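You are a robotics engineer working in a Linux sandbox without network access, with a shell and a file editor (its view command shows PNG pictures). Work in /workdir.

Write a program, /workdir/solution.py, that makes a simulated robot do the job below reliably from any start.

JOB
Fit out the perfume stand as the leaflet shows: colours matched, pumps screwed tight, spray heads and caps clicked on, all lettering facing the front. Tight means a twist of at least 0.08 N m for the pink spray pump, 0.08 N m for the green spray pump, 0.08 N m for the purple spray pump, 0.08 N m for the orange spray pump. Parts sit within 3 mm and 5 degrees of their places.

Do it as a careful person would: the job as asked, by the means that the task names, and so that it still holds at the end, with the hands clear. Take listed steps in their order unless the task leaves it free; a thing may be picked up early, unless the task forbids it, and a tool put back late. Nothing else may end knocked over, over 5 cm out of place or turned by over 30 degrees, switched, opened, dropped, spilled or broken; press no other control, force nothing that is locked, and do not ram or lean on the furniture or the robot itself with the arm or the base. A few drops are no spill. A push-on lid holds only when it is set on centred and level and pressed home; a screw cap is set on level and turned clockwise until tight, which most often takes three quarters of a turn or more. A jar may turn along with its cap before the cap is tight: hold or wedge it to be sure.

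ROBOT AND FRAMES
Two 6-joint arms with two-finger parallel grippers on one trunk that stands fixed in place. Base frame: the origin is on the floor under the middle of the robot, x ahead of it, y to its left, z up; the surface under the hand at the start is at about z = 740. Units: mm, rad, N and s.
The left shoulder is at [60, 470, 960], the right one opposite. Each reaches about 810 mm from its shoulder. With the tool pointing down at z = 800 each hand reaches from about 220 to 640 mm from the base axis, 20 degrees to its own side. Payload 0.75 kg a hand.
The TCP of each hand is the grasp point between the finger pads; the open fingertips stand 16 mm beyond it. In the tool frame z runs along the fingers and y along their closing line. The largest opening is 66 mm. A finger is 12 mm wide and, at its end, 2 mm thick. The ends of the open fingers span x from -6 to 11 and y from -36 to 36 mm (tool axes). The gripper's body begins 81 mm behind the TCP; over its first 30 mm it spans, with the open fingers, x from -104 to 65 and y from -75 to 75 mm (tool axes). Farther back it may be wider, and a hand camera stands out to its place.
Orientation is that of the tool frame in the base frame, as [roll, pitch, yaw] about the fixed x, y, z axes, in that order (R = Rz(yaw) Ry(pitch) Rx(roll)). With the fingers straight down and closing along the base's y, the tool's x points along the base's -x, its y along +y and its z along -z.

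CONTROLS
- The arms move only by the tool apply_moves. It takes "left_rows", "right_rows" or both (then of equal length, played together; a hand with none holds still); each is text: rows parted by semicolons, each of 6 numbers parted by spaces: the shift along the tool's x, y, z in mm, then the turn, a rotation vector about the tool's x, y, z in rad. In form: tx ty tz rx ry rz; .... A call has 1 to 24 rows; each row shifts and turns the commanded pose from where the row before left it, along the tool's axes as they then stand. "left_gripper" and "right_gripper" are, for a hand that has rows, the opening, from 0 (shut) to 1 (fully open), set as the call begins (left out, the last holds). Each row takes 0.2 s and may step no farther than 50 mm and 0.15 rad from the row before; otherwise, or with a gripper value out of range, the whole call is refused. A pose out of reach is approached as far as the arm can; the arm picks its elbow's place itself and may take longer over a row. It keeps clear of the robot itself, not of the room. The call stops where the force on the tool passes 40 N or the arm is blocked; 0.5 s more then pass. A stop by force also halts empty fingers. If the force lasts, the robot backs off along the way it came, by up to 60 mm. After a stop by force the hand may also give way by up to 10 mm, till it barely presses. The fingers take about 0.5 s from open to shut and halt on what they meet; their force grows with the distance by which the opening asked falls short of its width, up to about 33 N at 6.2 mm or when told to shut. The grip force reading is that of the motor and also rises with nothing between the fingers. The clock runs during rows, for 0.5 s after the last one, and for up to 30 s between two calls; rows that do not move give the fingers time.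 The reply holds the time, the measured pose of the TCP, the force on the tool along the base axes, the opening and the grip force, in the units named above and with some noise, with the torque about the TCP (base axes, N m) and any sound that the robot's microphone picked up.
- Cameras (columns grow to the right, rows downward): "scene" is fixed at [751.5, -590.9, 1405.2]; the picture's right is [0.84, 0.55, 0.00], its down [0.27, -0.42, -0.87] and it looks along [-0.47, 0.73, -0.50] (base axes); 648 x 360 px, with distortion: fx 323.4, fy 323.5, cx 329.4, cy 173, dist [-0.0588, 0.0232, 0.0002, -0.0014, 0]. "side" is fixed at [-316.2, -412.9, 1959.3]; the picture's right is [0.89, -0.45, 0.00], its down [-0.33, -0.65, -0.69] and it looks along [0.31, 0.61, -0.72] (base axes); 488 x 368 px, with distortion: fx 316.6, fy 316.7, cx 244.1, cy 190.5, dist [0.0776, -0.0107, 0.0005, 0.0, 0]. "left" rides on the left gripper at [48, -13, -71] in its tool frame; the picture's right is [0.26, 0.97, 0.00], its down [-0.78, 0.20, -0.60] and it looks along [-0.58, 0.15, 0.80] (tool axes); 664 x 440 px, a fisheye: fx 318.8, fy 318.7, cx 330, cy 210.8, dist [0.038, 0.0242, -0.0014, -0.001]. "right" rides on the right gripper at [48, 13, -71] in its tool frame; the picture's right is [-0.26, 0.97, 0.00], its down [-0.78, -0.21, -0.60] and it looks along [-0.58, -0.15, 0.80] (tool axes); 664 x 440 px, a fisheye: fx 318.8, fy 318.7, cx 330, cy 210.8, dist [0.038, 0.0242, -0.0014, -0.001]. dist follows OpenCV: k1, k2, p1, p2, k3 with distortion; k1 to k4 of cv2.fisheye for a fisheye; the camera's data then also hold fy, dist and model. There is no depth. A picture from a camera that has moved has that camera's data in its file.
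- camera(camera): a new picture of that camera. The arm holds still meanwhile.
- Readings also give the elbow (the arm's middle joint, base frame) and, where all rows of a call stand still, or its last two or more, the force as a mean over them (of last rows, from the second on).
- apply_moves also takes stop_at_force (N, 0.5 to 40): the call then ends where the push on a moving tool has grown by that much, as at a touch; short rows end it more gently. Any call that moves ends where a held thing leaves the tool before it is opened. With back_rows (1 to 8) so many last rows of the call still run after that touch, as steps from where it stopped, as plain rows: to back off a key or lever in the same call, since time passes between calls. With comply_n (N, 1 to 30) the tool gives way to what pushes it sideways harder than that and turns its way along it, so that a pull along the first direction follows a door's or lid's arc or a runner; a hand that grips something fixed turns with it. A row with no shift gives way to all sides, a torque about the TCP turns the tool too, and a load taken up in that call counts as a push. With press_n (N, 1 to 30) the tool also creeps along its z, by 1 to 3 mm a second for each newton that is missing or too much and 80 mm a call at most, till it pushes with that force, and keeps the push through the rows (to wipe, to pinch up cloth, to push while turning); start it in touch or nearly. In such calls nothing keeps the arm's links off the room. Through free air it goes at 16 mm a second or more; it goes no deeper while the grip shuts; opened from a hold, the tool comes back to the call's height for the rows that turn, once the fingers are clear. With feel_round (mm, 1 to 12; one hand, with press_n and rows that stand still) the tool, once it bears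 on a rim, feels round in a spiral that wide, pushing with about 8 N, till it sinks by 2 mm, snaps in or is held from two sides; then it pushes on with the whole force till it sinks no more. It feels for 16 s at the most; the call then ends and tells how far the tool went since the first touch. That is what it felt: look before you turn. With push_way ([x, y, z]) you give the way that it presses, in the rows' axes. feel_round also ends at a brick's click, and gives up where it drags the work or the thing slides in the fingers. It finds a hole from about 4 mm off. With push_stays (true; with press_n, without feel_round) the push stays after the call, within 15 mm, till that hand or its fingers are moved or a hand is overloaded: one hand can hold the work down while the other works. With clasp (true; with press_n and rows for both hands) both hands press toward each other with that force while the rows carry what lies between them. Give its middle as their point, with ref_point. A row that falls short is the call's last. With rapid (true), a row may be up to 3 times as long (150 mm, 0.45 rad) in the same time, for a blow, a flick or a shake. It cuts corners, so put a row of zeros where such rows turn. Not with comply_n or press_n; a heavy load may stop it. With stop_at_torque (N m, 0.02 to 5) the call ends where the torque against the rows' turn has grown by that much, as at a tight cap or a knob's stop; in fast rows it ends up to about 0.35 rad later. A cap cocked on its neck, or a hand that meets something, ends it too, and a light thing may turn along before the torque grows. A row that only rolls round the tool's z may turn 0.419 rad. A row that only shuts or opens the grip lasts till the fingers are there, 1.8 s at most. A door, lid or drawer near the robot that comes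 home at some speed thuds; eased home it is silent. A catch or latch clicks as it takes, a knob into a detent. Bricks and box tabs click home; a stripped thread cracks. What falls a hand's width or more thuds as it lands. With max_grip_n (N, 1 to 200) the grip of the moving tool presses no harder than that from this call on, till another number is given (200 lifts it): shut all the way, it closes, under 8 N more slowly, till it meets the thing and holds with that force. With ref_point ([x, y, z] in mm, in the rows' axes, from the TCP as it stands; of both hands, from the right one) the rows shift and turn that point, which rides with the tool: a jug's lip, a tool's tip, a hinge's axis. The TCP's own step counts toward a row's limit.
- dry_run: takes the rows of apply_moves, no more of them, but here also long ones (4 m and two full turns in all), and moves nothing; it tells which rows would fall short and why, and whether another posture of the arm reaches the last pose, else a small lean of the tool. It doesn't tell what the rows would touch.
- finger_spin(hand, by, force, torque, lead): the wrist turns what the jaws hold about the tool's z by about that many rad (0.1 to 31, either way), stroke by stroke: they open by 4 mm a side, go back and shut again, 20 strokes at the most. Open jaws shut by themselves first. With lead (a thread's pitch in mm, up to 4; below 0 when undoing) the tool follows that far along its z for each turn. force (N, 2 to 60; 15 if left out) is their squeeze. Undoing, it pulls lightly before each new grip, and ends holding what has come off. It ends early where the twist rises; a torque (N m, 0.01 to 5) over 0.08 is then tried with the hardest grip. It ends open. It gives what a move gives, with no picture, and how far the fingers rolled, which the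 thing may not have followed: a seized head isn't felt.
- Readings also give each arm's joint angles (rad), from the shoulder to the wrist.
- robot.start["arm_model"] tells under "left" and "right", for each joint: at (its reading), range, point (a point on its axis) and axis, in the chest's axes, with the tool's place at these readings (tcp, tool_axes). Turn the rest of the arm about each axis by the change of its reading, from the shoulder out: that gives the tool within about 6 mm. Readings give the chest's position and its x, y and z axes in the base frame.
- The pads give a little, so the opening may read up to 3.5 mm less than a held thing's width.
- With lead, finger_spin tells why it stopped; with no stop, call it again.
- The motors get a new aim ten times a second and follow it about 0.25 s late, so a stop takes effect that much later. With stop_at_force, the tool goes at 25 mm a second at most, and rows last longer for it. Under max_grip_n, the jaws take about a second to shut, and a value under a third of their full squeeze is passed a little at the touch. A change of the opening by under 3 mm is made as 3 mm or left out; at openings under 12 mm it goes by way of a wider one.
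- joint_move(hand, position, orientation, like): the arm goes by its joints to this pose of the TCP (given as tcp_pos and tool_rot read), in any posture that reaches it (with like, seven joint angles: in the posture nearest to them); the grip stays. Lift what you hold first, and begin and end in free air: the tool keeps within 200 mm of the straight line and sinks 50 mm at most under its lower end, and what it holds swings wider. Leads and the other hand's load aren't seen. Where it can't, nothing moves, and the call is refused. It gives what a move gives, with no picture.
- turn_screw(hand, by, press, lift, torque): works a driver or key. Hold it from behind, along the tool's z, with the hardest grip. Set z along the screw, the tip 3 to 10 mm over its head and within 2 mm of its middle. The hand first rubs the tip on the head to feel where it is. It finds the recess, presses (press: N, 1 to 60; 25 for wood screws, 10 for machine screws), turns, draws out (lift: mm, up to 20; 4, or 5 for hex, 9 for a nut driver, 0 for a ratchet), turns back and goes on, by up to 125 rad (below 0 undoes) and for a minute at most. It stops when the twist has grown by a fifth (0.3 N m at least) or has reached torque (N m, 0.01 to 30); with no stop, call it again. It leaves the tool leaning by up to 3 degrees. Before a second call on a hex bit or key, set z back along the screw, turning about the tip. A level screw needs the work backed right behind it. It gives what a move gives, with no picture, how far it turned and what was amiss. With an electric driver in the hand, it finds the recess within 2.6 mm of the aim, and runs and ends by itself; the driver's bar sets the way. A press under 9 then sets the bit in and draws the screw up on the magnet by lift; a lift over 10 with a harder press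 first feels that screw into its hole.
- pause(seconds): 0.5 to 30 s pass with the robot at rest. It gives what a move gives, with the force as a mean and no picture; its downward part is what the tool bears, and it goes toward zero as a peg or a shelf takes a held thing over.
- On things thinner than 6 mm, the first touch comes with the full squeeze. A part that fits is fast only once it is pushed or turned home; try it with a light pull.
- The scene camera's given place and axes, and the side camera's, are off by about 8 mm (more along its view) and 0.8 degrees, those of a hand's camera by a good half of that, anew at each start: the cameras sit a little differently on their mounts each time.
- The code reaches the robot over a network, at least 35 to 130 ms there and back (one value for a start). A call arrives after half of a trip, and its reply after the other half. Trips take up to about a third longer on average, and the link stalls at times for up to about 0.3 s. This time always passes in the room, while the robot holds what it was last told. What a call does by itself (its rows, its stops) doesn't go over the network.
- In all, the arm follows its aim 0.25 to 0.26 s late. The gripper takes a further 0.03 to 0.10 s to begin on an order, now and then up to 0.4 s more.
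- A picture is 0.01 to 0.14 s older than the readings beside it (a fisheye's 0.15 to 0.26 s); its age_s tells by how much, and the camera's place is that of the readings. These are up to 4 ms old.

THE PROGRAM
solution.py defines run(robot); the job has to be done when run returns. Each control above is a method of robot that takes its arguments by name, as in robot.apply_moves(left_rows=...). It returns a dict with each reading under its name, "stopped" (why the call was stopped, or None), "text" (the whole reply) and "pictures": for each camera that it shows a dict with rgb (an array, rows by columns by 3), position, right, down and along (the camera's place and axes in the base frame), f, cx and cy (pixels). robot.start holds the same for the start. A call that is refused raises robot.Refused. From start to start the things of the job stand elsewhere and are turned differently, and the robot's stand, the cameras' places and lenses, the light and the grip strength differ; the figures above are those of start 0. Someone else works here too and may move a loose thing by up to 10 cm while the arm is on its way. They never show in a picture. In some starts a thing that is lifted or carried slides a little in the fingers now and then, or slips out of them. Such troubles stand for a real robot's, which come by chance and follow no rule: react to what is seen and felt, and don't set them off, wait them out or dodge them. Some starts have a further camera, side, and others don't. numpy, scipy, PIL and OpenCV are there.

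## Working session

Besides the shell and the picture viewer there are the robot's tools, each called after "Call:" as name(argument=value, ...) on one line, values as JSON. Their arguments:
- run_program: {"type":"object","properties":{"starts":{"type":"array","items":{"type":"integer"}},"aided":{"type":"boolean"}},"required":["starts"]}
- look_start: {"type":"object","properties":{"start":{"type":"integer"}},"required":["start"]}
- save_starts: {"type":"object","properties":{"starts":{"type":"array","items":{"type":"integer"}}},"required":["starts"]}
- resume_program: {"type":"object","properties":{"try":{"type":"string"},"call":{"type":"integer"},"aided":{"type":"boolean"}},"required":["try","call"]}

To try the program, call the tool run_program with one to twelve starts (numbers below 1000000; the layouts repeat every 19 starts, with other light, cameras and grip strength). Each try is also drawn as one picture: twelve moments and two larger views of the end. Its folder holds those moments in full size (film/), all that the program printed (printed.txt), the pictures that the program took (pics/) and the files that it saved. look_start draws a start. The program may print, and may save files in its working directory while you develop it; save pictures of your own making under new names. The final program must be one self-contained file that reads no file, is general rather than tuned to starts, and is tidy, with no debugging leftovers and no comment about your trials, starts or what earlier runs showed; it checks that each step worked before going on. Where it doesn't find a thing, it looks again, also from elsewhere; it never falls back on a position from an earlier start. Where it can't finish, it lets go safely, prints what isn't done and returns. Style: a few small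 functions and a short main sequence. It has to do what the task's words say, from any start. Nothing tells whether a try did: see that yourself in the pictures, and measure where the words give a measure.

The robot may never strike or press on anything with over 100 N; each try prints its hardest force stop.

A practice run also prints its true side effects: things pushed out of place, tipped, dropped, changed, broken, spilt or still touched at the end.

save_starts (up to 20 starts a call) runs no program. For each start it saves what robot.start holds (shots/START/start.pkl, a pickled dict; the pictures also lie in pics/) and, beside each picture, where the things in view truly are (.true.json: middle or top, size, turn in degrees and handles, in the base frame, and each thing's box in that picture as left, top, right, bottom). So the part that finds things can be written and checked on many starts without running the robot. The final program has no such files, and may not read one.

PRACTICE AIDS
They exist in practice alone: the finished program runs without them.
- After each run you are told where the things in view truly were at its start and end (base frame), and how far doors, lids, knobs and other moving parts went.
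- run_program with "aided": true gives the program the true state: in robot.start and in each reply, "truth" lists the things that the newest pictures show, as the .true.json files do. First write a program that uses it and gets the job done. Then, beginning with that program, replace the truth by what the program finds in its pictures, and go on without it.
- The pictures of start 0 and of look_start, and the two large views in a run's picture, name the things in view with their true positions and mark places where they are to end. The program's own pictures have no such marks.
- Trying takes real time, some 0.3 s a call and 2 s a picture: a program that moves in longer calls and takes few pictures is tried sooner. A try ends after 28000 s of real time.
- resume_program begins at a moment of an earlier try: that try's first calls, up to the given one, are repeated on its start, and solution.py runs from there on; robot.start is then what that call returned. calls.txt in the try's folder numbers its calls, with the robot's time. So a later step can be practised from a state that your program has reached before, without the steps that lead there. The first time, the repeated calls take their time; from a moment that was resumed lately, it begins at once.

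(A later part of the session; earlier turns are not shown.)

```bash
cd /workdir && cat src/a_geom.py src/b_arm.py src/c_view.py
```

```text
"""Fits out the perfume stand: bottles, pumps, spray heads, caps and the name plate."""
import collections
import copy
import itertools

import cv2
import numpy as np
from scipy.spatial import ConvexHull, cKDTree
from scipy.spatial.transform import Rotation

inv, norm, rad = np.linalg.inv, np.linalg.norm, np.radians
X, Y, Z = np.eye(3)


# ---------------------------------------------------------------- geometry

def frame(turn=(0, 0, 0), at=(0, 0, 0)):
    """A 4 x 4 pose from a rotation (vector or matrix) and a position."""
    turn, pose = np.asarray(turn, float), np.eye(4)
    pose[:3, :3] = turn if turn.ndim == 2 else cv2.Rodrigues(turn)[0]
    pose[:3, 3] = at
    return pose


def shift(x=0, y=0, z=0):
    return frame(at=(x, y, z))


def turn_of(pose):
    return Rotation.from_matrix(pose[:3, :3]).as_rotvec()


def carry(pose, points):
    return np.asarray(points, float) @ pose[:3, :3].T + pose[:3, 3]


def unit(v):
    return v / (norm(v, axis=-1, keepdims=True) + 1e-12)


def wrap(angle):
    return (angle + np.pi) % (2 * np.pi) - np.pi


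def yaw_of(pose):
    return np.arctan2(pose[1, 0], pose[0, 0])


def between(a, b, share):
    """The pose that lies this share of the way from a to b."""
    pose = a @ frame(share * turn_of(inv(a) @ b))
    pose[:3, 3] = a[:3, 3] + share * (b[:3, 3] - a[:3, 3])
    return pose


# ---------------------------------------------------------------- arm kinematics

UPPER, CRANK, FOREARM, HAND = 300.0, 59.55, 300.0, 199.8
LOWEST = np.array([-2.9, -1.7, 0.42, -2.9, 0.2, -2.95])
HIGHEST = np.array([2.9, 1.17, 3.0, 2.9, 2.12, 2.95])


def forward(shoulder, q):
    return (frame(q[0] * Z, shoulder) @ frame(q[1] * Y) @ frame(q[2] * Y, (CRANK, 0, UPPER))
            @ frame(q[3] * Z) @ frame(q[4] * Y, (0, 0, FOREARM)) @ frame(q[5] * Z) @ shift(z=HAND))


def inverse(shoulder, poses):
    """Joint angles (elbow up, wrist bent down) for one or many tool poses; NaN where out of reach."""
    axes = poses[..., :3, :3]
    x, y, z = np.moveaxis(poses[..., :3, 3] - HAND * axes[..., 2] - shoulder, -1, 0)
    out, link, crank = np.hypot(x, y), np.hypot(UPPER, CRANK), np.arctan2(CRANK, UPPER)
    with np.errstate(invalid='ignore'):
        bend = np.arccos((out ** 2 + z ** 2 - link ** 2 - FOREARM ** 2) / (2 * link * FOREARM))
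    waist = np.arctan2(y, x)
    lean = np.arctan2(out, z) - np.arctan2(FOREARM * np.sin(bend), link + FOREARM * np.cos(bend))
    cw, sw, cp, sp = np.cos(waist), np.sin(waist), np.cos(lean + bend), np.sin(lean + bend)
    forearm = np.stack([np.stack([cw * cp, sw * cp, -sp], -1), np.stack([-sw, cw, 0 * cw], -1),
                        np.stack([cw * sp, sw * sp, cp], -1)], -2)
    w = forearm @ axes
    return np.stack([waist, lean - crank, bend + crank, np.arctan2(w[..., 1, 2], w[..., 0, 2]),
                     np.arccos(np.clip(w[..., 2, 2], -1, 1)), np.arctan2(w[..., 2, 1], -w[..., 2, 0])], -1)


# ---------------------------------------------------------------- one arm

OPEN = 66.0
FRICTION = np.array([3.0, 18.5, 6.5, 4.0, 3.8, 5.5]) / 1000
STIFFNESS = np.array([43, 265, 227, 78, 37, 10.4]) * 1000
STILL = '0 0 0 0 0 0'


class Trouble(Exception):
    """A step did not work out."""


class NoWay(Trouble):
    """No free path was found, and nothing has moved."""


class Blocked(Trouble):
    """The hand was kept from a place."""


def within_limits(q, margin=0.0):
    return ((q > LOWEST + margin) & (q < HIGHEST - margin)).all(-1)


def read_pose(reply, side):
    return frame(Rotation.from_euler('xyz', reply[side + '_tool_rot']).as_matrix(), reply[side + '_tcp_pos'])


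def joint_path(stops):
    """Joint angles, one set for each row, that lead through the stops."""
    path = []
    for start, end in zip(stops, stops[1:]):
        count = int(np.ceil(max(abs(end - start) / [0.07, 0.06, 0.08, 0.12, 0.12, 0.13]) - 1e-6))
        path += [start + (end - start) * (i + 1) / count for i in range(count)]
    return np.array(path or stops[-1:])


class Arm:
    """Moves a hand in true coordinates. Its errors are those of the joints, the base, the camera and the lens."""

    def __init__(self, robot, side):
        start = robot.start
        self.robot, self.side, self.sign = robot, side, 1 if side == 'left' else -1
        self.shoulder = np.add(start['chest position'], start['arm_model'][side]['point'][1])
        picture = start['pictures'][side]
        axes = Rotation.from_matrix(np.column_stack([picture[k] for k in ('right', 'down', 'along')]))
        self.drawn_mount = inv(read_pose(start, side)) @ frame(axes.as_matrix(), picture['position'])
        self.errors, self.white, self.snaps = np.zeros(16), np.ones(3), 0
        self.read(start)
        self.aim = self.joints

    def read(self, reply):
        self.reply, self.snaps = reply, self.snaps + ('snap' in reply['text'].partition('heard')[2])
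        self.joints = inverse(self.shoulder, read_pose(reply, self.side))
        self.opening = reply[self.side + '_opening']

    def tool(self, joints=None, errors=None):
        errors = self.errors if errors is None else errors
        return forward(self.shoulder + errors[6:9], (self.joints if joints is None else joints) + errors[:6])

    def mount(self, errors=None):
        errors = self.errors if errors is None else errors
        return self.drawn_mount @ frame(errors[12:15], errors[9:12])

    def solve(self, poses):
        return inverse(self.shoulder + self.errors[6:9], poses) - self.errors[:6]

    def reaches(self, poses, margin=0.0):
        return within_limits(self.solve(poses), margin)

    def lag(self, joints):
        """How far each joint's aim must lead it to overcome friction, and the sag under gravity."""
        spread = (norm(carry(self.tool(joints), -100 * Z)[:2] - self.shoulder[:2]) - 450) / 100
        shoulder = np.eye(6)[1] * spread / 1000
        return FRICTION + 3.4 * shoulder, -4.5 * shoulder

    def preload(self, joints, force):
        """How far each joint's aim must lead it for the fingertips to push down with this force."""
        heights = [carry(self.tool(joints + 1e-4 * nudge), 10 * Z)[2] for nudge in np.eye(7, 6)]
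        return force * (heights[6] - np.array(heights[:6])) / 1e-4 / STIFFNESS

    def play(self, rows, **options):
        for first in range(0, len(rows), 24):
            self.read(self.robot.apply_moves(**{self.side + '_rows': ';'.join(rows[first:first + 24])}, **options))
            if self.reply['stopped']:
                self.aim = self.joints
                raise Blocked('the %s arm was %s' % (self.side, self.reply['stopped']))

    def send(self, aims, rest=0, **options):
        """Sets the joints' aims one after the other, as rows."""
        pose, rows = forward(self.shoulder, self.aim), []
        for self.aim in aims:
            goal = forward(self.shoulder, self.aim)
            count = int(max(norm(goal[:3, 3] - pose[:3, 3]) / 48, norm(turn_of(inv(pose) @ goal)) / 0.145)) + 1
            for left in range(count, 0, -1):
                step = inv(pose) @ between(pose, goal, 1 / left)
                rows.append(' '.join('%.5f' % v for v in (*step[:3, 3], *turn_of(step))))
                pose = pose @ step
        self.play(rows + [STILL] * rest, **options)

    def outcome(self, aims):
        """Where friction leaves the joints after these aims."""
        joints = self.joints
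        for aim in aims:
            band, sag = self.lag(joints)
            joints = np.clip(joints, aim - sag - band, aim - sag + band)
        return joints

    def drive(self, aims, rest=0, **options):
        """Sends aims, and learns from where the joints come to rest how far the true aim has strayed."""
        begin, expected = self.joints, self.outcome(aims)
        self.send(aims, rest, **options)
        band, sag = self.lag(self.joints)
        lead = np.where(abs(self.joints - begin) > 0.002, self.aim - expected, self.aim - self.joints) - sag
        self.aim = self.joints + sag + np.clip(lead, -band, band)

    def lead(self, path):
        """The aims that take the joints along a path against their friction."""
        band, sag = self.lag(self.joints)
        last, slack, aims = self.joints, np.clip((self.aim - self.joints - sag) / band, -1, 1), []
        for q in path:
            moves = abs(q - last) > 0.0008
            slack, last = np.where(moves, np.sign(q - last), slack), np.where(moves, q, last)
            band, sag = self.lag(q)
            aims.append(last + sag + slack * band)
        return aims

    def follow(self, path, rest=0, **options):
        self.drive(self.lead(path), rest, **options)

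    def straight(self, goal, step):
        here = self.tool()
        count = int(max(norm(goal[:3, 3] - here[:3, 3]) / step, norm(turn_of(inv(here) @ goal)) / 0.1)) + 1
        path = self.solve(np.array([between(here, goal, (i + 1) / count) for i in range(count)]))
        if not within_limits(path, -0.06).all():
            raise NoWay('the %s hand cannot reach there' % self.side)
        return path

    def line(self, goal, step=12.0, **options):
        self.follow(self.straight(goal, step), **options)

    def glide(self, point, spot):
        """Lowers a point of the tool to a spot, with rows that do not turn: those are the most exact. Gives the miss."""
        aimed, here = forward(self.shoulder, self.aim), carry(self.tool(), point)
        goal = np.r_[spot[:2], min(spot[2], here[2] - 0.2)]
        move = goal - here
        for _ in range(25):
            aim = inverse(self.shoulder, shift(*move) @ aimed)
            if np.isnan(aim).any():
                raise NoWay('the %s hand cannot reach there' % self.side)
            move = move + 0.7 * (goal - carry(self.tool(self.outcome([aim])), point))
        shares = np.linspace(0, 1, int(norm(move) / 5) + 2)[1:]
        self.drive(inverse(self.shoulder, np.array([shift(*share * move) @ aimed for share in shares])))
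        note('glide', move, carry(self.tool(), point) - spot)
        return carry(self.tool(), point) - spot

    def descend(self, goal, point, tolerance):
        """Comes straight down to a pose, and exactly so with one point of the tool."""
        outward = unit((goal[:3, 3] - self.shoulder) * [1, 1, 0])
        self.line(shift(*10 * Z + 0.7 * outward) @ goal)
        note('lead', carry(self.tool(), point) - carry(goal, point))
        for height in (5, 1.8, 0, -0.3, -0.6):
            miss = self.glide(point, carry(goal, point) + height * Z)
            if norm(miss) > 5:
                raise Blocked('the %s hand did not get to its place' % self.side)
            if norm(miss[:2]) < tolerance and miss[2] + height < 0.6:
                break

    def push(self, height, force):
        """Goes straight down towards a height and ends with a downward force. Gives the height that is left."""
        aims = self.lead(self.straight(shift(z=min(height - self.tool()[2, 3], -1)) @ self.tool(), 3))
        self.send(aims + [aims[-1] + self.preload(self.joints, share * force)
                          for share in np.linspace(0, 1, int(force / 4) + 2)[1:]], 1)
        note('push', force, self.tool()[2, 3] - height, self.reply[self.side + '_contact_force'], self.snaps)
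        return self.tool()[2, 3] - height

    def roll(self, angle, step, sink=0.0, **options):
        """Turns the last joint alone. Gives the twist that it is left with."""
        count = int(abs(angle) / step) + 1
        self.aim = inverse(self.shoulder, forward(self.shoulder, self.aim) @ frame(angle * Z, sink * Z))
        self.play(['0 0 %.4f 0 0 %.5f' % (sink / count, angle / count)] * count, **options)
        return self.reply[self.side + '_wrist_torque'][2]

    def relax(self):
        """Takes the load off the joints without moving them."""
        self.send(np.linspace(self.aim, self.joints + self.lag(self.joints)[1], 3)[1:])

    def grip(self, width, rest=3, **options):
        self.send([], rest, **{self.side + '_gripper': min(width / OPEN, 1)}, **options)


# ---------------------------------------------------------------- pictures

TABLE, STAND_TOP = 740.0, 770.0
FINGER = np.array([[(x, y, z) for x in xs for y in ys] for xs, ys, z in (
    ((-1.2, 8.5), (-0.2, 2), 15.8), ((-22, 20.5), (5.7, 26.5), -42), ((-26, 29), (6.5, 32), -50),
    ((-26, 30), (7, 35), -62), ((-20, 26), (8, 38), -81))])


def fingers(opening):
    """The corners of both fingers' cross sections, from the tip back, in the tool frame."""
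    return (FINGER + opening / 2 * Y) * np.array([[1, 1, 1], [1, -1, 1]])[:, None, None]


def sample(image, pixels):
    flat = pixels.reshape(-1, pixels.shape[-2], 2).astype(np.float32)
    out = cv2.remap(image, flat[..., 0], flat[..., 1], cv2.INTER_LINEAR)
    return out.reshape(pixels.shape[:-1] + image.shape[2:])


class View:
    """A picture from a hand's camera."""

    def __init__(self, arm, picture=None):
        picture = picture or arm.robot.camera(camera=arm.side)['pictures'][arm.side]
        self.arm, self.joints, self.opening = arm, arm.joints, arm.opening
        self.focal, self.centre = np.array([picture['f'], picture['fy']]), np.array([picture['cx'], picture['cy']])
        self.bend = np.r_[picture['dist'][::-1], 1]
        self.image = cv2.GaussianBlur(picture['rgb'].astype(np.float32), (0, 0), 0.7)
        self.labels, self.load = {}, []
        self.place()

    def place(self):
        """Works out where the camera was and which pixels the fingers leave free."""
        self.eye = self.arm.tool(self.joints) @ self.arm.mount()
        free = np.zeros(self.image.shape[:2], np.uint8)
        free[3:-3, 3:-3] = 1
        for finger in carry(inv(self.arm.mount()), fingers(self.opening)):
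            for a, b in zip(finger, finger[1:]):
                sections = [self.lens(a + share * (b - a)) for share in np.linspace(0, 1, 5)]
                for pair in zip(sections, sections[1:]):
                    cv2.fillConvexPoly(free, cv2.convexHull(np.vstack(pair).round().astype(np.int32)), 0)
        self.free = cv2.erode(free, np.ones((5, 5))).astype(np.float32)

    def paint(self, mask, solids, value, grow=0):
        """Draws convex solids into a mask."""
        for corners in solids:
            seen = carry(inv(self.eye), corners)
            if (seen[:, 2] > 0.2 * norm(seen, axis=1)).all():
                hull = cv2.convexHull((self.lens(seen) * 8).round().astype(np.int32))
                cv2.fillConvexPoly(mask, hull, value, shift=3)
                if grow:
                    cv2.polylines(mask, [hull], True, value, 2 * grow, shift=3)
        return mask

    def past(self, solids):
        """This view without the pixels that the solids cover."""
        view = copy.copy(self)
        view.free = self.paint(self.free.copy(), solids, 0, 3)
        return view

    def lens(self, points, zoom=None):
        off = np.hypot(points[..., 0], points[..., 1]) + 1e-9
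        angle = np.minimum(np.arctan2(off, points[..., 2]), 1.6)
        scale = angle * np.polyval(self.bend, angle ** 2) / off * (1 + (self.arm.errors[15] if zoom is None else zoom))
        return points[..., :2] * scale[..., None] * self.focal + self.centre

    def project(self, points):
        return self.lens(carry(inv(self.eye), points))

    def ray(self, pixels):
        flat = (np.asarray(pixels, float) - self.centre) / self.focal / (1 + self.arm.errors[15])
        angle = size = norm(flat, axis=-1, keepdims=True) + 1e-9
        for _ in range(8):
            angle = size / np.polyval(self.bend, angle ** 2)
        return np.concatenate([flat / size * np.sin(angle), np.cos(angle)], -1) @ self.eye[:3, :3].T

    def labels_at(self, pixels):
        if not self.labels:
            self.labels['all'] = labels_of(self.image, self.arm.white)
        column, row = np.moveaxis(np.clip(pixels + 0.5, 0, np.subtract(self.free.shape[::-1], 1)).astype(int), -1, 0)
        return np.where(self.free[row, column] > 0, self.labels['all'][row, column], LABEL['hidden'])

    def from_above(self, grid):
        """The picture and its free pixels at a grid of points."""
        pixels = self.project(grid)
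        return sample(self.image, pixels), sample(self.free, pixels) > 0.99


def level_grid(xs, ys, z):
    return np.stack(np.meshgrid(xs, ys, [z], indexing='ij'), -1)[:, :, 0]


def least_squares(residuals, sigma, scale, rounds=3, start=None):
    """Robust Gauss-Newton fit of values expected near zero. Gives the values and their covariance."""
    x = np.zeros(len(sigma)) if start is None else start / sigma
    for _ in range(rounds):
        miss = residuals(x * sigma)
        slope = np.array([residuals((x + 1e-4 * e) * sigma) - miss for e in np.eye(len(x))]) / 1e-4
        change = np.zeros(len(x))
        for _ in range(4):
            weighted = slope / (1 + ((miss + change @ slope) / scale) ** 2)
            normal = weighted @ slope.T + np.eye(len(x))
            change = -np.linalg.solve(normal, weighted @ miss + x)
        x = x + change
    return x * sigma, inv(normal) * np.outer(sigma, sigma)


class Edges:
    """Where a picture shows the edges on which given points of a model should lie."""

    def __init__(self, view, pose, points, tangents, strength, reach, free=None):
        pixels = view.project(carry(pose, points))
        along = unit(view.project(carry(pose, points + 0.05 * tangents)) - pixels)
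        self.view, self.points, self.normals = view, points, along[:, ::-1] * [-1, 1]
        offsets = np.arange(-reach - 2.5, reach + 2.6, 0.5)
        lines = pixels[:, None] + offsets[:, None] * self.normals[:, None]
        profile = sum(sample(view.image, lines + side * along[:, None]) for side in (-1.2, 0, 1.2)) / 3
        power, offsets = strength(profile), offsets[4:-4]
        peaks = np.where((power[:, 1:-1] >= power[:, 2:]) & (power[:, 1:-1] >= power[:, :-2]), power[:, 1:-1], 0)
        best = np.argmax(peaks * np.exp(-0.8 * (offsets[1:-1] / reach) ** 2), 1)
        a, b, c = (power[np.arange(len(best)), best + i] for i in range(3))
        self.offsets = offsets[best + 1] + 0.25 * np.clip((a - c) / (a - 2 * b + c - 1e-9), -1, 1)
        self.found = pixels + self.offsets[:, None] * self.normals
        self.free = sample(view.free if free is None else free, np.stack([pixels, self.found], 1)).min(1) > 0.99
        self.weights = np.clip((peaks[np.arange(len(best)), best] - 0.04) / 0.12, 0, 1) * self.free

    def misses(self, in_camera, zoom=None):
        return ((self.view.lens(carry(in_camera, self.points), zoom) - self.found) * self.normals).sum(1) * self.weights

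    def hits(self):
        return (abs(self.offsets) < 1) & (self.weights > 0.4)


def in_sight(edges):
    return sum(marks.free.sum() for marks in edges)


def share_found(edges, least=1):
    """Of the model's points that are in sight, the share that lies on edges."""
    return sum(marks.hits().sum() for marks in edges) / max(in_sight(edges), least)


def contrast(profile):
    """The step in brightness and in hue across each place of the profiles, relative to the brightness there."""
    inner, outer = profile[:, 2:-6], profile[:, 6:-2]
    step = (outer - inner) / ((outer + inner).mean(2, keepdims=True) / 2 + 15)
    return step.mean(2), norm(step - step.mean(2, keepdims=True), axis=2)


def any_edge(profile):
    bright, hue = contrast(profile)
    return np.hypot(0.7 * bright, 2 * hue)


def fit(match, pose, sigma, reaches, axes=None):
    """Moves a model onto its edges. Sigma holds the leeway: turns, then shifts, along the axes of a given pose."""
    axes = shift(*pose[:3, 3]) if axes is None else axes

    def moved(x):
        return axes @ frame(x[:3], x[3:]) @ inv(axes) @ pose

    x, sigma = np.zeros(6), np.array(sigma, float)
    for reach in reaches:
        edges = match(moved(x), reach)
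        x, spread = least_squares(lambda x: np.concatenate([e.misses(inv(e.view.eye) @ moved(x)) for e in edges]),
                                  sigma, max(reach / 5, 0.5), 1, x)
    return moved(x), match(moved(x), 2), np.sqrt(np.diag(spread))
```

```bash
cd /workdir && cat src/d_stand.py src/e_parts.py
```

```text
# ---------------------------------------------------------------- the stand and the calibration on it

POCKETS = np.array([((i - 1.5) * 57, 11, 0) for i in range(4)])
SLOT = np.array([0, -29, 0])


def segments(corners, counts):
    """Points and tangents along a chain of corners."""
    corners = np.array(corners, float)
    lines = [(a + (b - a) * np.arange(1, n + 1)[:, None] / (n + 1), np.tile(unit(b - a), (n, 1)))
             for a, b, n in zip(corners, corners[1:], counts)]
    return np.concatenate(lines, 1)


def rectangle(centre, x, y, z, counts):
    return segments(centre + np.array([(-x, -y, z), (x, -y, z), (x, y, z), (-x, y, z), (-x, -y, z)]), counts * 2)


RIM = rectangle(0, 120, 42.5, 0, (40, 14))
HOLES = np.concatenate([rectangle(p, 16.5, 16.5, -1.1, (8, 8)) for p in POCKETS]
                       + [rectangle(SLOT, 60.4, 1.6, -0.6, (24, 1))], 1)


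def hole_edge(profile):
    return np.maximum(contrast(profile)[0], 0)


def stand_edges(views):
    return lambda pose, reach: [Edges(view, pose, *lines, strength, reach) for view in views
                                for lines, strength in ((RIM, any_edge), (HOLES, hole_edge))]


def stand_guesses(view, centre, span, yaws):
    """Likely poses of the stand, from its dark holes and its grey top in the picture seen from above."""
    xs, ys = (c + np.arange(-span - 135, span + 136, 3.0) for c in centre[:2])
    image, free = view.from_above(level_grid(xs, ys, STAND_TOP))
    free = free.astype(np.float32)
    light = np.log(image.mean(2) + 10)
    dark = (cv2.GaussianBlur(light * free, (0, 0), 6) / (cv2.GaussianBlur(free, (0, 0), 6) + 1e-3) - light)
    warm = (image[..., 0] - image[..., 2]) / (image.max(2) + 5)
    grey = np.median(warm[free > 0]) - 0.08 - warm if free.any() else warm
    guesses = []
    for yaw in yaws:
        x, y, _ = np.moveaxis(carry(frame(-yaw * Z), level_grid(*[np.arange(-135, 136, 3.0)] * 2, 0)), -1, 0)
        top = (abs(x) < 120) & (abs(y) < 42.5)
        holes = top & ((abs((x + 114) % 57 - 28.5) < 16.5) & (abs(y - 11) < 16.5) | (abs(x) < 60) & (abs(y + 29) < 3))
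        pattern = np.where(holes, 1, top * -holes.sum() / (top & ~holes).sum())
        outline = np.where(top, 1, -2.0 * ((abs(x) < 130) & (abs(y) < 52)))
        score = sum(cv2.matchTemplate(np.clip(seen, -top_value, top_value) * free, wanted.astype(np.float32), cv2.TM_CCORR)
                    for seen, top_value, wanted in ((dark, 0.5, pattern), (2 * grey, 0.1, outline)))
        i, j = np.unravel_index(score.argmax(), score.shape)
        guesses.append((score.max(), frame(yaw * Z, (xs[i + 45], ys[j + 45], STAND_TOP))))
    return [pose for _, pose in sorted(guesses, key=lambda guess: -guess[0])]


def spot_stand(view, near=None):
    """The stand as one picture shows it, with its edges, or None."""
    guesses = (stand_guesses(view, (400, 20), 260, rad(np.arange(0, 360, 6)))[:6] if near is None else
               stand_guesses(view, near[:3, 3], 45, yaw_of(near) + rad(np.arange(-9, 10, 3)))[:2])
    fits = [fit(stand_edges([view]), guess, [0.05] * 3 + [15] * 3, (8, 6, 4, 3, 2, 2)) for guess in guesses]
    pose, (rim, holes), _ = max(fits, key=lambda found: sum(edges.hits().sum() for edges in found[1]))
    if holes.hits().sum() > max(70, 0.6 * holes.free.sum()) and rim.hits().sum() > max(30, 0.5 * rim.free.sum()):
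        return pose, (rim, holes)


def finger_edges(view):
    """The outline of the open fingers, which ties the camera to the tool."""
    outline = segments([(-23.1, 6.04, -45), (-1.16, -0.19, 15.75), (8.5, -0.19, 15.75)], (24, 3))
    outline = np.concatenate([outline, segments([(8.5, 1.99, 15.8), (15.1, 15.4, -16)], [16])], 1)
    points = np.vstack([(outline[0] + view.opening / 2 * Y) * (1, side, 1) for side in (1, -1)])
    tangents = np.vstack([outline[1] * (side, 1, side) for side in (1, -1)])
    tool, everywhere = view.arm.tool(view.joints), np.ones_like(view.free)
    first = Edges(view, tool, points, tangents, any_edge, 2, everywhere)
    shifts = np.array(list(itertools.product(np.arange(-9, 9.1), np.arange(-9, 9.1), np.arange(-16, 16.1, 2))))
    pixels = view.lens(carry(inv(view.arm.mount()), points) + shifts[:, None])
    light = np.log(cv2.GaussianBlur(view.image.mean(2), (0, 0), 1.5) + 10)
    score = abs(sample(light, pixels + 2.5 * first.normals) - sample(light, pixels - 2.5 * first.normals)).clip(0, 0.5).sum(1)
    guess = shift(*view.eye[:3, :3] @ shifts[score.argmax()]) @ tool
    return fit(lambda pose, reach: [Edges(view, pose, points, tangents, any_edge, reach, everywhere)],
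               guess, [0.008] * 3 + [3] * 3, (5, 4, 3, 2))[1][0]


ERROR_SIZES = np.r_[rad([1, 1, 1, 2.5, 2.5, 2.5]), 1, 1, 4, 6, 6, 8, rad([0.6] * 3), 0.006]


def calibrate(arms, stand, stand_marks, finger_marks):
    """Finds the arms' errors and the stand's pose that explain all the edges. Gives that pose."""
    def placed(x):
        return frame((yaw_of(stand) + x[-1]) * Z, (*stand[:2, 3] + x[-3:-1], STAND_TOP))

    def misses(x):
        errors = dict(zip(arms, x[:-3].reshape(len(arms), -1)))
        out = []
        for edges in stand_marks + finger_marks:
            arm = edges.view.arm
            thing = inv(arm.tool(edges.view.joints, errors[arm])) @ placed(x) if edges in stand_marks else np.eye(4)
            out.append(edges.misses(inv(arm.mount(errors[arm])) @ thing, errors[arm][15]))
        return np.concatenate(out) / 2

    sigma = np.r_[np.tile(ERROR_SIZES, len(arms)), 50, 50, 0.3]
    x = np.r_[np.concatenate([arm.errors for arm in arms]), 0, 0, 0]
    for scale in (20, 3, 0.4):
        x = least_squares(misses, sigma, scale, 2, x)[0]
    for arm, errors in zip(arms, x[:-3].reshape(len(arms), -1)):
        arm.errors = errors
    return placed(x)


# ---------------------------------------------------------------- the parts and how they look

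COLOURS = ('pink', 'green', 'purple', 'orange')
ROUND = ('pump', 'head', 'cap')
RING = np.column_stack([f(np.arange(32) * np.pi / 16) for f in (np.cos, np.sin, np.zeros_like)])


def drum(radius, low, high, bevel=0.0):
    return np.vstack([r * RING + z * Z for r, z in ((radius - bevel, low), (radius, low + bevel),
                                                    (radius, high - bevel), (radius - bevel, high))])


def block(x, y, low, high, bevel=0.0):
    half, signs = np.array([x, y, (high - low) / 2]), np.array(list(itertools.product((-1, 1), repeat=3)))
    return np.vstack([signs * (half - bevel * (1 - axis)) for axis in np.eye(3)]) + (low + high) / 2 * Z


# Convex pieces of each kind of part, and whether they are painted. The front is towards -y.
PIECES = {
    'bottle': [(block(15.9, 15.9, 0, 58.2, 1.3), True), (drum(7.5, 58.2, 70, 0.8), False)],
    'pump': [(drum(12.3, 0, 2), True), (drum(9.6, 2, 14.8, 0.7), True), (drum(5, 14.8, 17.8), True),
             (drum(1.9, 17.8, 27, 0.3), False), (drum(3.2, -11, 0), False), (drum(1.5, -48, -11), False)],
    'head': [(drum(6.2, 0, 14.2, 0.5), True)],
    'cap': [(drum(13.1, 0, 39.4, 1.0), True)],
    'plate': [(block(60, 1.5, 0, 22), True)],
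}


def outlines(view, pose, pieces, spacing=3.0):
    """Points and tangents on each piece's outline that no other piece hides, and the outlines in pixels."""
    eye = carry(inv(pose), view.eye[:3, 3])
    chains, polygons = [], []
    for corners, _ in pieces:
        ahead = unit(corners.mean(0) - eye)
        across = unit(np.cross(ahead, (0.6, 0.7, 0.1)))
        flat = (corners - eye) @ np.array([across, np.cross(ahead, across)]).T / ((corners - eye) @ ahead)[:, None]
        hull = cv2.convexHull((flat * 320).astype(np.float32), clockwise=True, returnPoints=False)[:, 0]
        loop = np.r_[hull, hull[0]]
        length = np.r_[0, np.cumsum(norm(np.diff(flat[loop], axis=0), axis=1))] * 320
        at = np.linspace(0, length[-1], int(length[-1] / spacing) + 6, endpoint=False)
        side = np.searchsorted(length, at, 'right') - 1
        edges = corners[loop[side + 1]] - corners[loop[side]]
        points = corners[loop[side]] + edges * ((at - length[side]) / np.diff(length)[side])[:, None]
        chains.append((points, unit(edges)))
        polygons.append(view.project(carry(pose, points)).astype(np.float32))
    seen = []
    for i, (points, tangents) in enumerate(chains):
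        keep = np.ones(len(points), bool)
        for j, (corners, painted) in enumerate(pieces):
            low, high = corners[:, 2].min(), corners[:, 2].max()
            behind = (eye[2] > high) if pieces[i][0][:, 2].mean() > high else (eye[2] < low)
            if j != i and not (behind and painted != pieces[i][1]):
                keep &= np.array([cv2.pointPolygonTest(polygons[j], tuple(map(float, p)), True) < -1.5 for p in polygons[i]])
        seen.append((points[keep], tangents[keep]))
    return seen, polygons


# Name, range of hue, least saturation and least brightness. Later lines overrule earlier ones.
TINTS = (('glare', 0, 360, -1, 240), ('wood', 24, 60, 0.13, 0), ('gold', 35, 56, 0.43, 0), ('pink', 315, 365, 0.24, 0),
         ('green', 85, 170, 0.24, 0), ('purple', 245, 298, 0.24, 0), ('orange', 5, 23, 0.42, 0), ('orange', 5, 31, 0.62, 0),
         ('orange', 5, 35, 0.43, 215))
LABEL = {name: i for i, name in enumerate([*COLOURS, 'gold', 'wood', 'grey', 'glare', 'hidden'])}


def labels_of(colours, white):
    """Sorts pixels by hue and saturation."""
    hue, saturation, value = np.moveaxis(cv2.cvtColor((colours / white).astype(np.float32), cv2.COLOR_RGB2HSV), -1, 0)
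    labels, brightness = np.full(hue.shape, LABEL['grey'], np.uint8), colours.max(-1)
    saturation[saturation * value < 7] = 0
    for name, low, high, least, dimmest in TINTS:
        labels[((hue - low) % 360 < high - low) & (saturation > least) & (brightness > dimmest)] = LABEL[name]
    return labels


def white_of(views, stand):
    """The colour that the grey top of the stand has in these pictures."""
    grid = carry(stand, level_grid(np.arange(-115, 115, 3), np.r_[-38, -35, -22, -18, -14, -10, 34, 38], 0))
    colours = np.vstack([image[free] for image, free in (view.from_above(grid) for view in views)])
    return np.median(colours / colours.mean(1, keepdims=True), 0)


def paint_edge(view, colour, painted):
    def strength(profile):
        labels = labels_of(profile, view.arm.white)
        own, other = labels == LABEL[colour], (labels < LABEL['wood']) & (labels != LABEL[colour])
        inside, outside = own[:, :-8] | own[:, 2:-6], own[:, 8:]
        gate = np.where(outside, 0.1, np.where(inside, 1, 0.3)) if painted else np.where(own[:, :-8], 0.1, 0.6)
        return np.minimum(any_edge(profile), 0.25 + 0.2 * any_edge(profile)) * gate * ~other[:, :-8]
    return strength


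def part_edges(views, colour, pieces):
    return lambda pose, reach: [Edges(view, pose, points, tangents, paint_edge(view, colour, painted), reach)
                                for view in views
                                for (points, tangents), (_, painted) in zip(outlines(view, pose, pieces)[0], pieces)
                                if len(points)]


def patch(xs, zs, y):
    return np.array([(x, y, z) for x in xs for z in zs])


def disc(radius):
    return np.vstack([RING[::4] * 0.2, RING[::2] * 0.5, RING[1::2] * 0.75, RING]) * radius


# What tells apart the poses of a part that have the same outline: the step from one such pose to the next and
# their number; then the place, facing and size of the mark (a label, an opening or lettering), and its contrast.
Mark = collections.namedtuple('Mark', 'step count points facing size contrast')
MARKS = {'bottle': Mark(frame(np.pi / 2 * Z), 4, patch(np.linspace(-9, 9, 6), [23, 26, 29, 41, 45, 49], -15.9), -Y, 20, 0),
         'pump': Mark(np.eye(4), 1, disc(9), -Z, 0, 1),
         'head': Mark(frame(np.pi * X, 14.2 * Z), 2, disc(4), -Z, 8, 0.1),
         'cap': Mark(frame(np.pi * X, 39.4 * Z), 2, disc(10), -Z, 20, 0.14),
         'plate': Mark(frame(np.pi * Z), 2, patch(np.linspace(-45, 45, 46), [11.5, 13, 14.5], -1.5), -Y, 8, 0.1)}


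class Part:
    """A loose part. Its pose is None until it has been seen."""

    def __init__(self, kind, colour):
        self.kind, self.colour, self.name = kind, colour, '%s %s' % (colour, kind)
        self.pieces, self.mark, self.pose, self.fitted = PIECES[kind], MARKS[kind], None, False
        self.corners = np.vstack([corners for corners, _ in self.pieces])
        self.top = [(block(60, 1.5, 9, 22), True)] if kind == 'plate' else self.pieces[:4]
        self.body = np.vstack([corners for corners, painted in self.top if painted])
        self.evidence, self.inspected, self.last, self.handle = np.zeros(self.mark.count), False, None, None
        self.searches, self.mishaps, self.moves, self.turned, self.tight = 0, 0, 0, 0.0, False

    def done(self):
        return self.fitted and (self.tight or self.kind != 'pump')

    def solids(self):
        return [] if self.pose is None else [carry(self.pose, corners) for corners, _ in self.pieces]

    def middle(self):
        return carry(self.pose, self.body.mean(0))

    def alike(self):
        return [self.pose @ np.linalg.matrix_power(self.mark.step, k) for k in range(self.mark.count)]
```

```bash
cd /workdir && cat src/f_find.py src/g_plan.py
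```

```text
# ---------------------------------------------------------------- finding parts

WORKSPACE = np.array([(170, -560, TABLE + 2), (760, 600, TABLE + 84)])
TRAY_TOP, RACK_TOP, VOXEL = 748.0, 801.0, 4.0


def votes(views, points):
    """For each label and point, in how many pictures the point falls on that label."""
    counts = np.zeros((len(LABEL), len(points)), np.float32)
    for view in views:
        counts[view.labels_at(view.project(points)), np.arange(len(points))] += 1
    return counts


def nearest_views(views, point, count=10):
    """The closest of the pictures that show a point."""
    seeing = [view for view in views if view.labels_at(view.project(point)) != LABEL['hidden']]
    return sorted(seeing, key=lambda view: norm(view.eye[:3, 3] - point))[:count]


def outside(solids, points):
    """How far points lie outside the nearest of some convex solids."""
    faces = [ConvexHull(corners).equations for corners in solids]
    return np.min([(points @ face[:, :3].T + face[:, 3]).max(1) for face in faces], 0, initial=99)


def voxels(low, high, step):
    return np.stack(np.meshgrid(*[np.arange(a, b, step) for a, b in zip(low, high)]), -1).reshape(-1, 3)


def trust_for(colour):
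    """How much each label says about a colour. Glare and other colours may merely hide it."""
    return np.array([{colour: 1, 'wood': 1, 'grey': 1, 'hidden': 0}.get(name, 0.4) for name in LABEL])


def coloured(counts, colour):
    return counts[LABEL[colour]] > 0.45 * trust_for(colour) @ counts + 0.6


def clumps(points, radius, count):
    """The middles of the largest heaps of points, seen from above."""
    middles = []
    while len(points) > 2 and len(middles) < count:
        tree = cKDTree(points[:, :2])
        near, far = (tree.query_ball_point(points[:, :2], r, return_length=True) for r in (radius, 2 * radius))
        densest = points[np.argmax(near - 0.3 * far)]
        heap = norm(points[:, :2] - densest[:2], axis=1) < 1.3 * radius
        middles.append(points[heap].mean(0))
        points = points[norm(points[:, :2] - middles[-1][:2], axis=1) > 1.5 * radius]
    return middles


def postures(kind):
    """The ways in which a part may stand or lie, with the heights of its origin, leaving out those that look alike."""
    standing = {'bottle': range(0, 90, 15), 'plate': range(0, 180, 3)}.get(kind, [0])
    lying = {'pump': range(0, 360, 20), 'plate': []}.get(kind, range(0, 180, 15))
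    floors = np.array([TABLE, TRAY_TOP, STAND_TOP])
    tipped = frame(rad(99 if kind == 'pump' else 90) * X)
    radius = -carry(tipped, PIECES[kind][0][0])[:, 2].min()
    return ([(frame(rad(yaw) * Z), [RACK_TOP] if kind == 'pump' else floors) for yaw in standing]
            + [(frame(rad(yaw) * Z) @ tipped, floors + radius) for yaw in lying])


def likeness(views, part, pose, moves=np.zeros((1, 3))):
    """For each move of a pose: how much more of the part's colour lies just inside its outline than just outside."""
    total, weight = np.zeros(len(moves)), np.zeros(len(moves))
    colour = np.array([{part.colour: 1, 'glare': 0.4}.get(name, 0) for name in LABEL])
    trust = trust_for(part.colour)
    body, middle = carry(pose, part.body), carry(pose, part.body.mean(0))
    for view in views:
        hull = cv2.convexHull(view.project(body).astype(np.float32))[:, 0]
        loop = np.vstack([hull, hull[:1]])
        length = np.r_[0, np.cumsum(norm(np.diff(loop, axis=0), axis=1))]
        rim = np.column_stack([np.interp(np.arange(36) * length[-1] / 36, length, side) for side in loop.T])
        out = unit(np.roll(rim, -1, 0) - np.roll(rim, 1, 0))[:, ::-1] * [1, -1]
        rim = rim + (view.project(middle + moves) - view.project(middle))[:, None]
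        for gap in np.array([1, 1.5]) + np.array([0.1, 0.3]) * cv2.contourArea(hull) / length[-1]:
            inner, outer = view.labels_at(rim - gap * out), view.labels_at(rim + gap * out)
            seen = trust[inner] * (outer != LABEL['hidden'])
            total, weight = total + (seen * (colour[inner] - colour[outer])).sum(1), weight + seen.sum(1)
    return total / (weight + 20)


def guesses(views, part, points):
    """For each heap of coloured points, the pose in which a part looks most like it. The best comes first."""
    found, size = [], np.ptp(part.body, axis=0).max()
    span = np.linspace(-1, 1, 9) * min(4 + size / 5, 16)
    for middle in clumps(points, size / 2, 10):
        near, tries = nearest_views(views, middle, 8), []
        for turn, heights in postures(part.kind):
            pose = shift(*(middle - carry(turn, part.body.mean(0)))[:2], heights[0]) @ turn
            moves = np.array(list(itertools.product(span, span, np.subtract(heights, heights[0]))))
            scores = likeness(near, part, pose, moves)
            tries.append((scores.max(), shift(*moves[scores.argmax()]) @ pose))
        found.append(max(tries, key=lambda guess: guess[0]))
    return [pose for _, pose in sorted(found, key=lambda guess: -guess[0])]


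def refine(views, part, pose, reaches=(10, 7, 5, 3, 2, 2)):
    """Fits a part's outline to the pictures. Gives the pose and the number of points that then lie on edges."""
    tilt, pieces = (0.002, part.top) if abs(pose[2, 2]) > 0.99 else (0.08, part.pieces)
    pose, edges, _ = fit(part_edges(views, part.colour, pieces), pose, [tilt, tilt, 0.12, 4, 4, 1.5], reaches,
                         shift(*carry(pose, part.body.mean(0))))
    return pose, sum(marks.hits().sum() for marks in edges)


def reversals(part, pose):
    """The poses of a lying part that only its unpainted pieces tell apart."""
    turns = {'bottle': 2, 'pump': 18}.get(part.kind, 1) if pose[2, 2] < 0.5 else 1
    middle = shift(*carry(pose, part.body.mean(0)))
    return [middle @ frame(2 * np.pi * i / turns * Z) @ inv(middle) @ pose for i in range(turns)]


def recognise(views, part, points):
    """Gives a part the pose at which the pictures show it, or None."""
    part.pose = None
    for guess in guesses(views, part, points)[:2]:
        near = nearest_views(views, carry(guess, part.body.mean(0)), 8)
        pose = max((refine(near[:5], part, pose, (8, 5, 3)) for pose in reversals(part, guess)), key=lambda found: found[1])[0]
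        pose = refine(near, part, pose)[0]
        DBG.append((part.name, round(likeness(near, part, pose)[0], 2), len(near)))
        if likeness(near, part, pose)[0] > 0.42:
            part.pose = pose
            part.evidence = expectation(part)
            return


def mark_shows(view, part, pose):
    """From -1 to 1: how surely a picture shows a part's mark where this pose has it."""
    points = carry(pose, part.mark.points)
    towards = view.eye[:3, 3] - points.mean(0)
    facing = unit(towards) @ pose[:3, :3] @ part.mark.facing
    pixels = view.project(points)
    labels = view.labels_at(pixels)
    if facing < 0.2 or (labels == LABEL['hidden']).mean() > 0.1:
        return 0
    weight, own = min(facing * part.mark.size * 27 / norm(towards), 1) ** 2, labels == LABEL[part.colour]
    if part.kind == 'bottle':
        label = part.mark.points[:, 2] > 35
        return weight * own[~label].mean() ** 2 * (1 - 2 * own[label].mean())
    light = np.log(sample(view.image, pixels[None])[0].mean(1) + 10)
    plane = np.c_[part.mark.points, np.ones(len(points))]
    mottling = np.std(light - plane @ np.linalg.lstsq(plane, light, rcond=None)[0])
    DBG.append((part.name, round(facing, 2), round(weight, 2), round(own.mean(), 2), round(mottling, 3)))
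    return weight * (own.mean() > 0.35) * np.clip(2 * mottling / part.mark.contrast - 2, -1, 1)


def in_front(view, part, solids):
    """Those solids that may hide a part in a picture."""
    return [solid for solid in solids if norm(solid.mean(0) - view.eye[:3, 3]) < norm(part.middle() - view.eye[:3, 3])]


def turn_right_way(views, part, others):
    """Adds what the pictures tell about a part's mark, and takes the likeliest look-alike pose. Tells if that is another."""
    for view in views:
        clear = view.past(in_front(view, part, others))
        part.evidence += [mark_shows(clear, part, pose) for pose in part.alike()]
    best = np.argmax(part.evidence + 0.01 * (np.arange(part.mark.count) == 0))
    part.pose, part.evidence = part.alike()[best], np.roll(part.evidence, -best)
    return best > 0


def expectation(part):
    """Before a mark is seen: standing parts are likely upright, and a plate likely faces the robot."""
    return np.array([-pose[:3, :3] @ part.mark.facing @ {'plate': X, 'bottle': 0 * X}.get(part.kind, Z) for pose in part.alike()]) / 2


def find_parts(views, parts, known, low=WORKSPACE[0], high=WORKSPACE[1]):
    """Looks for parts, the largest first. Known are the solids that they cannot be in, by colour."""
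    points = voxels(np.maximum(low, WORKSPACE[0]), np.minimum(high, WORKSPACE[1]), VOXEL)
    counts = votes(views, points)
    for colour in {part.colour for part in parts}:
        left, taken = points[coloured(counts, colour)], list(known.get(colour, []))
        left = left[outside(known[None], left) > 3]
        for part in sorted((part for part in parts if part.colour == colour), key=lambda part: -ConvexHull(part.body).volume):
            clear = [view.past(taken) for view in views]
            left = left[coloured(votes(clear, left), colour)]
            recognise(clear, part, left)
            taken += part.solids()


def find_leaflet(views):
    """The leaflet as a flight of solids. Its dark print lies on a plane that leans away from the robot."""
    points = voxels((380, -520, TABLE + 30), (900, 620, TABLE + 290), 6.0)
    seen, dark = np.zeros((2, len(points)))
    for view in views:
        light, pixels = view.image.mean(2), view.project(points)
        ink = light < 0.7 * cv2.morphologyEx(light, cv2.MORPH_CLOSE, np.ones((25, 25)))
        column, row = np.clip(pixels + 0.5, 0, np.subtract(light.shape[::-1], 1)).astype(int).T
        seen, dark = seen + view.free[row, column], dark + view.free[row, column] * ink[row, column]
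    points = points[(dark > 0.7 * seen + 1) & (points[:, 2] > TABLE + 85)]
    planes = [frame(rad(yaw) * Z, TABLE * Z) @ frame(rad(20) * Y) for yaw in range(-30, 31)]
    depths = [np.sort(carry(inv(plane), points)[:, 0]) for plane in planes]
    crowds = np.array([np.searchsorted(d, d + 8) - np.searchsorted(d, d - 8) for d in depths])
    if not crowds.size or crowds.max() < 30:
        return []
    i, j = np.unravel_index(crowds.argmax(), crowds.shape)
    local = carry(inv(planes[i]), points)
    print_on = np.sort(local[abs(local[:, 0] - depths[i][j]) < 8, 1])
    first = np.argmax(np.searchsorted(print_on, print_on + 410) - np.arange(len(print_on)))
    side = print_on[(print_on >= print_on[first]) & (print_on < print_on[first] + 410)]
    foot = frame(yaw_of(planes[i]) * Z) @ shift(depths[i][j] / np.cos(rad(20)), (side[0] + side[-1]) / 2)
    DBG.append((crowds.max(), len(points), side[-1] - side[0]))
    half = 235 - (side[-1] - side[0] - 380) / 2
    return [carry(foot, block(70 - 0.18 * z, half, TABLE, TABLE + z + 15) + (64 + 0.18 * z) * X) for z in range(0, 300, 15)]


def bare_table(views):
    """Spots with room round them where the pictures show the bare table."""
    grid = level_grid(np.arange(200, 700, 5.0), np.arange(-450, 551, 5.0), TABLE)
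    seen, bare = np.zeros((2, *grid.shape[:2]))
    for view in views:
        labels, light = view.labels_at(view.project(grid)), view.from_above(grid)[0].mean(2)
        bare += np.isin(labels, [LABEL['wood'], LABEL['glare']]) & (light > 0.6 * np.percentile(view.image.mean(2), 85))
        seen += labels != LABEL['hidden']
    spare = 5 * cv2.distanceTransform(np.pad(bare > 0.5 * seen + 0.5, 1).astype(np.uint8), cv2.DIST_L2, 5)[1:-1, 1:-1]
    spots = []
    for point in sorted(grid[spare > 28], key=lambda point: abs(point[1])):
        if all(norm(point - other) > 35 + abs(point[1]) / 5 for other in spots):
            spots.append(point)
    return spots


# ---------------------------------------------------------------- room to move, and the choice of grasps

CELL, MAP_CORNER, MAP_SIZE = 2.0, np.array([-100, -900]), (550, 900)
BASE_PLATE = block(140, 800, TABLE, 833) + 38 * X
PAD = 2.0
BODY = np.array([(x, y, z) for z, xs, ys in (
    (-60, (30, 48, 66), (-30, 0, 30)), (-81, (-35, -13, 8, 30), np.linspace(-75, 75, 8)), (-84, (-104, -81, -58), (-27, 0, 27)),
    (-111, (-35, 30), (-75, 75)), (-135, (-104, -70), (-27, 27)), (-150, (-45, 0, 45), (-45, 0, 45)), (-200, (-50, 0, 50), (-50, 0, 50)))
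    for x in xs for y in ys])

# Where a part is held: height on it, depth beyond the tool point, width, spare room a side, force, and extra cost.
Handle = collections.namedtuple('Handle', 'height depth width spare force cost')
HANDLES = {'bottle': [Handle(46, 5, 32, 6, 25, 0)],
           'pump': [Handle(10.3, 10, 19.2, 6, 25, 0)] + [Handle(height, 12, 3, 4, 15, 4) for height in (-20, -32, -43)],
           'head': [Handle(8.5, 10, 12.4, 5, 25, 0), Handle(8.5, 13, 12.4, 5, 25, 2)],
           'cap': [Handle(26, 5, 26, 4, 20, 0)],
           'plate': [Handle(18, 10.5, 3, 6, 25, 0)]}


def cells(points):
    return (np.asarray(points)[..., :2] - MAP_CORNER) / CELL


def finger_points(opening):
    """Points all over both fingers, in the tool frame."""
    corners = fingers(opening)
    corners[..., 1] = np.clip(corners[..., 1], -opening / 2 - 27, opening / 2 + 27)
    shares = np.array([0, 0.08, 0.17, 0.3, 0.45, 0.65, 0.85])[:, None, None, None]
    sections = np.concatenate([corners[:, 0] + shares * (corners[:, 1] - corners[:, 0]), corners[:, 1:].swapaxes(0, 1)])
    weights = np.array([[(1 - a) * (1 - b), (1 - a) * b, a * (1 - b), a * b] for a in np.linspace(0, 1, 4) for b in (0, 0.5, 1)])
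    return (weights @ sections).reshape(-1, 3)


class Room:
    """Height maps of the things on the table, widened by margins."""

    def __init__(self, floor, solids):
        heights = np.full(MAP_SIZE, floor, np.float32)
        for corners in sorted(solids, key=lambda corners: corners[:, 2].max()):
            hull = cv2.convexHull((cells(corners)[:, ::-1] * 8).round().astype(np.int32))
            cv2.fillConvexPoly(heights, hull, float(corners[:, 2].max()), shift=3)
        self.tight, self.easy, self.wide = (
            cv2.dilate(np.maximum(heights, floor + more), cv2.getStructuringElement(cv2.MORPH_ELLIPSE, (size, size)))
            for size, more in ((3, 0), (7, 0), (15, 15)))
        self.narrow = cv2.erode(heights, cv2.getStructuringElement(cv2.MORPH_ELLIPSE, (3, 3)))

    @staticmethod
    def gap(heights, poses, points):
        """For each pose, how far its points stay above a height map."""
        spots = points @ poses[..., :3, :3].swapaxes(-1, -2) + poses[..., None, :3, 3]
        i, j = np.moveaxis(np.clip(cells(spots) + 0.5, 0, np.subtract(MAP_SIZE, 1)).astype(int), -1, 0)
        return (spots[..., 2] - heights[i, j]).min(-1)

    def headroom(self, poses, opening, load=None, close=False):
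        """How far the hand and its load could sink and still travel safely, or at least pass close by."""
        points = np.vstack([finger_points(opening)[::2], BODY] + ([] if load is None else [load]))
        return self.gap(self.easy, poses, points) - 5 if close else self.gap(self.wide, poses, points) - 15


def route(arm, goal, room, opening, load=None):
    """A joint path to a pose that keeps clear of everything, by rising and pulling in at its ends if need be."""
    ends = np.array([arm.tool(), goal])
    turns = [[q for rise, pull in ((0, 0), (25, 0), (60, 0), (30, 30), (110, 0), (60, 70), (110, 50), (160, 100), (160, 200))
              for q in [arm.solve(shift(*rise * Z + pull * unit((arm.shoulder - end[:3, 3]) * [1, 1, 0])) @ end)]
              if within_limits(q, -0.05) or not rise] for end in ends]
    ways = [np.array([arm.joints, a, b, turns[1][0]]) for a, b in itertools.product(*turns) if within_limits(turns[1][0], -0.05)]
    ways.sort(key=lambda stops: abs(np.diff(stops, axis=0)).max(1).sum())
    for close in (False, True):
        least = min(room.headroom(ends, opening, load, close).min(), 0) - 1
        for path in map(joint_path, ways):
            steps = np.vstack([np.linspace(a, b, 4)[1:] for a, b in zip([arm.joints, *path], path)])
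            if all(room.headroom(arm.tool(q), opening, load, close) >= least for q in steps):
                return path
    raise NoWay('the %s hand finds no free way' % arm.side)


def grasps_of(kind, handle):
    """Tool poses in the part's frame, from above and leaning about the closing line, and their extra costs."""
    spins = rad({'bottle': (0, 90, 180, 270), 'plate': (0, 180)}.get(kind, (90, 270)))
    leans = rad(np.r_[0, np.outer([5, 10, 15, 20, 30, 40, 50, 60, 75, 90, 100, 110, 125], [1, -1]).ravel()])
    grasps = [(frame(spin * Z, (aside, 0, handle.height + 2.5 * abs(np.sin(lean)) * (kind == 'pump')))
               @ frame((np.pi + lean) * Y) @ shift(-PAD, 0, -handle.depth),
               handle.cost + abs(aside) / 30 + abs(lean) + 2 * lean ** 2 * (kind in ROUND))
              for spin in spins for lean in leans for aside in ((0, 20, -20) if kind == 'plate' else [0])]
    return tuple(map(np.array, zip(*grasps)))


def hand_costs(arms, tools, room, opening, level, lift):
    """For each arm and tool pose, how awkward it is to come down to it. Infinite where that cannot be done."""
    costs = np.full((len(arms), len(tools)), np.inf)
    usable = np.flatnonzero((abs(tools[:, 2, 1]) < 0.2) & (tools[:, 2, 2] < -0.35))
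    usable = usable[np.any([arm.reaches(tools[usable], 0.03) for arm in arms], 0)]
    if not len(usable):
        return costs
    tools, tips = tools[usable], finger_points(opening)
    free = ((room.gap(room.narrow, tools, tips) > 0.5) & (room.gap(room.wide, tools, BODY) > 4)
            & ((tools[:, 2, :3] @ tips.T).min(1) + tools[:, 2, 3] > level))
    cost = 2 * np.arccos(-tools[:, 2, 2].clip(-1, 1)) + 8 * abs(tools[:, 2, 1])
    cost += 1.5 * (room.gap(room.easy, tools, tips) < 0.5) + 10 * (room.gap(room.tight, tools, tips) < 0.5)
    hovers = tools.copy()
    hovers[:, 2, 3] += np.maximum(-room.headroom(tools, opening), lift)
    for row, arm in zip(costs, arms):
        joints = np.array([arm.solve(tools), arm.solve(hovers)])
        margins = np.minimum(joints - LOWEST, HIGHEST - joints).min(0)
        strain = (np.clip(1 - margins / 0.35, 0, 1) ** 2).sum(1) + 0.1 * abs(joints[0, :, 5])
        row[usable] = np.where(free & (margins > 0.03).all(1), cost + 2 * strain, np.inf)
    return costs


def first_leg(costs, start, goal, rests):
    """The hand and grasp (as an index) and the place to carry a part to: the goal, else a rest on the way to it."""
    places, table, here, rest_table = [goal], costs(goal)[None], costs(start), None
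    best = np.inf, None, None
    for _ in range(4):
        i, grasp = np.unravel_index(np.argmin(table + here), table.shape)
        if table[i, grasp] + here[grasp] < best[0]:
            best = table[i, grasp] + here[grasp], grasp, places[i]
        if best[0] < 8 or not rests:
            break
        rest_table = np.array([costs(place) for place in rests]) if rest_table is None else rest_table
        places, table = rests, rest_table + (rest_table + table.min(0)).min(1, keepdims=True) + 4
    if best[1] is None:
        raise Trouble('no hand can take it there')
    note('plan', round(best[0], 1))
    return best[1:]
```

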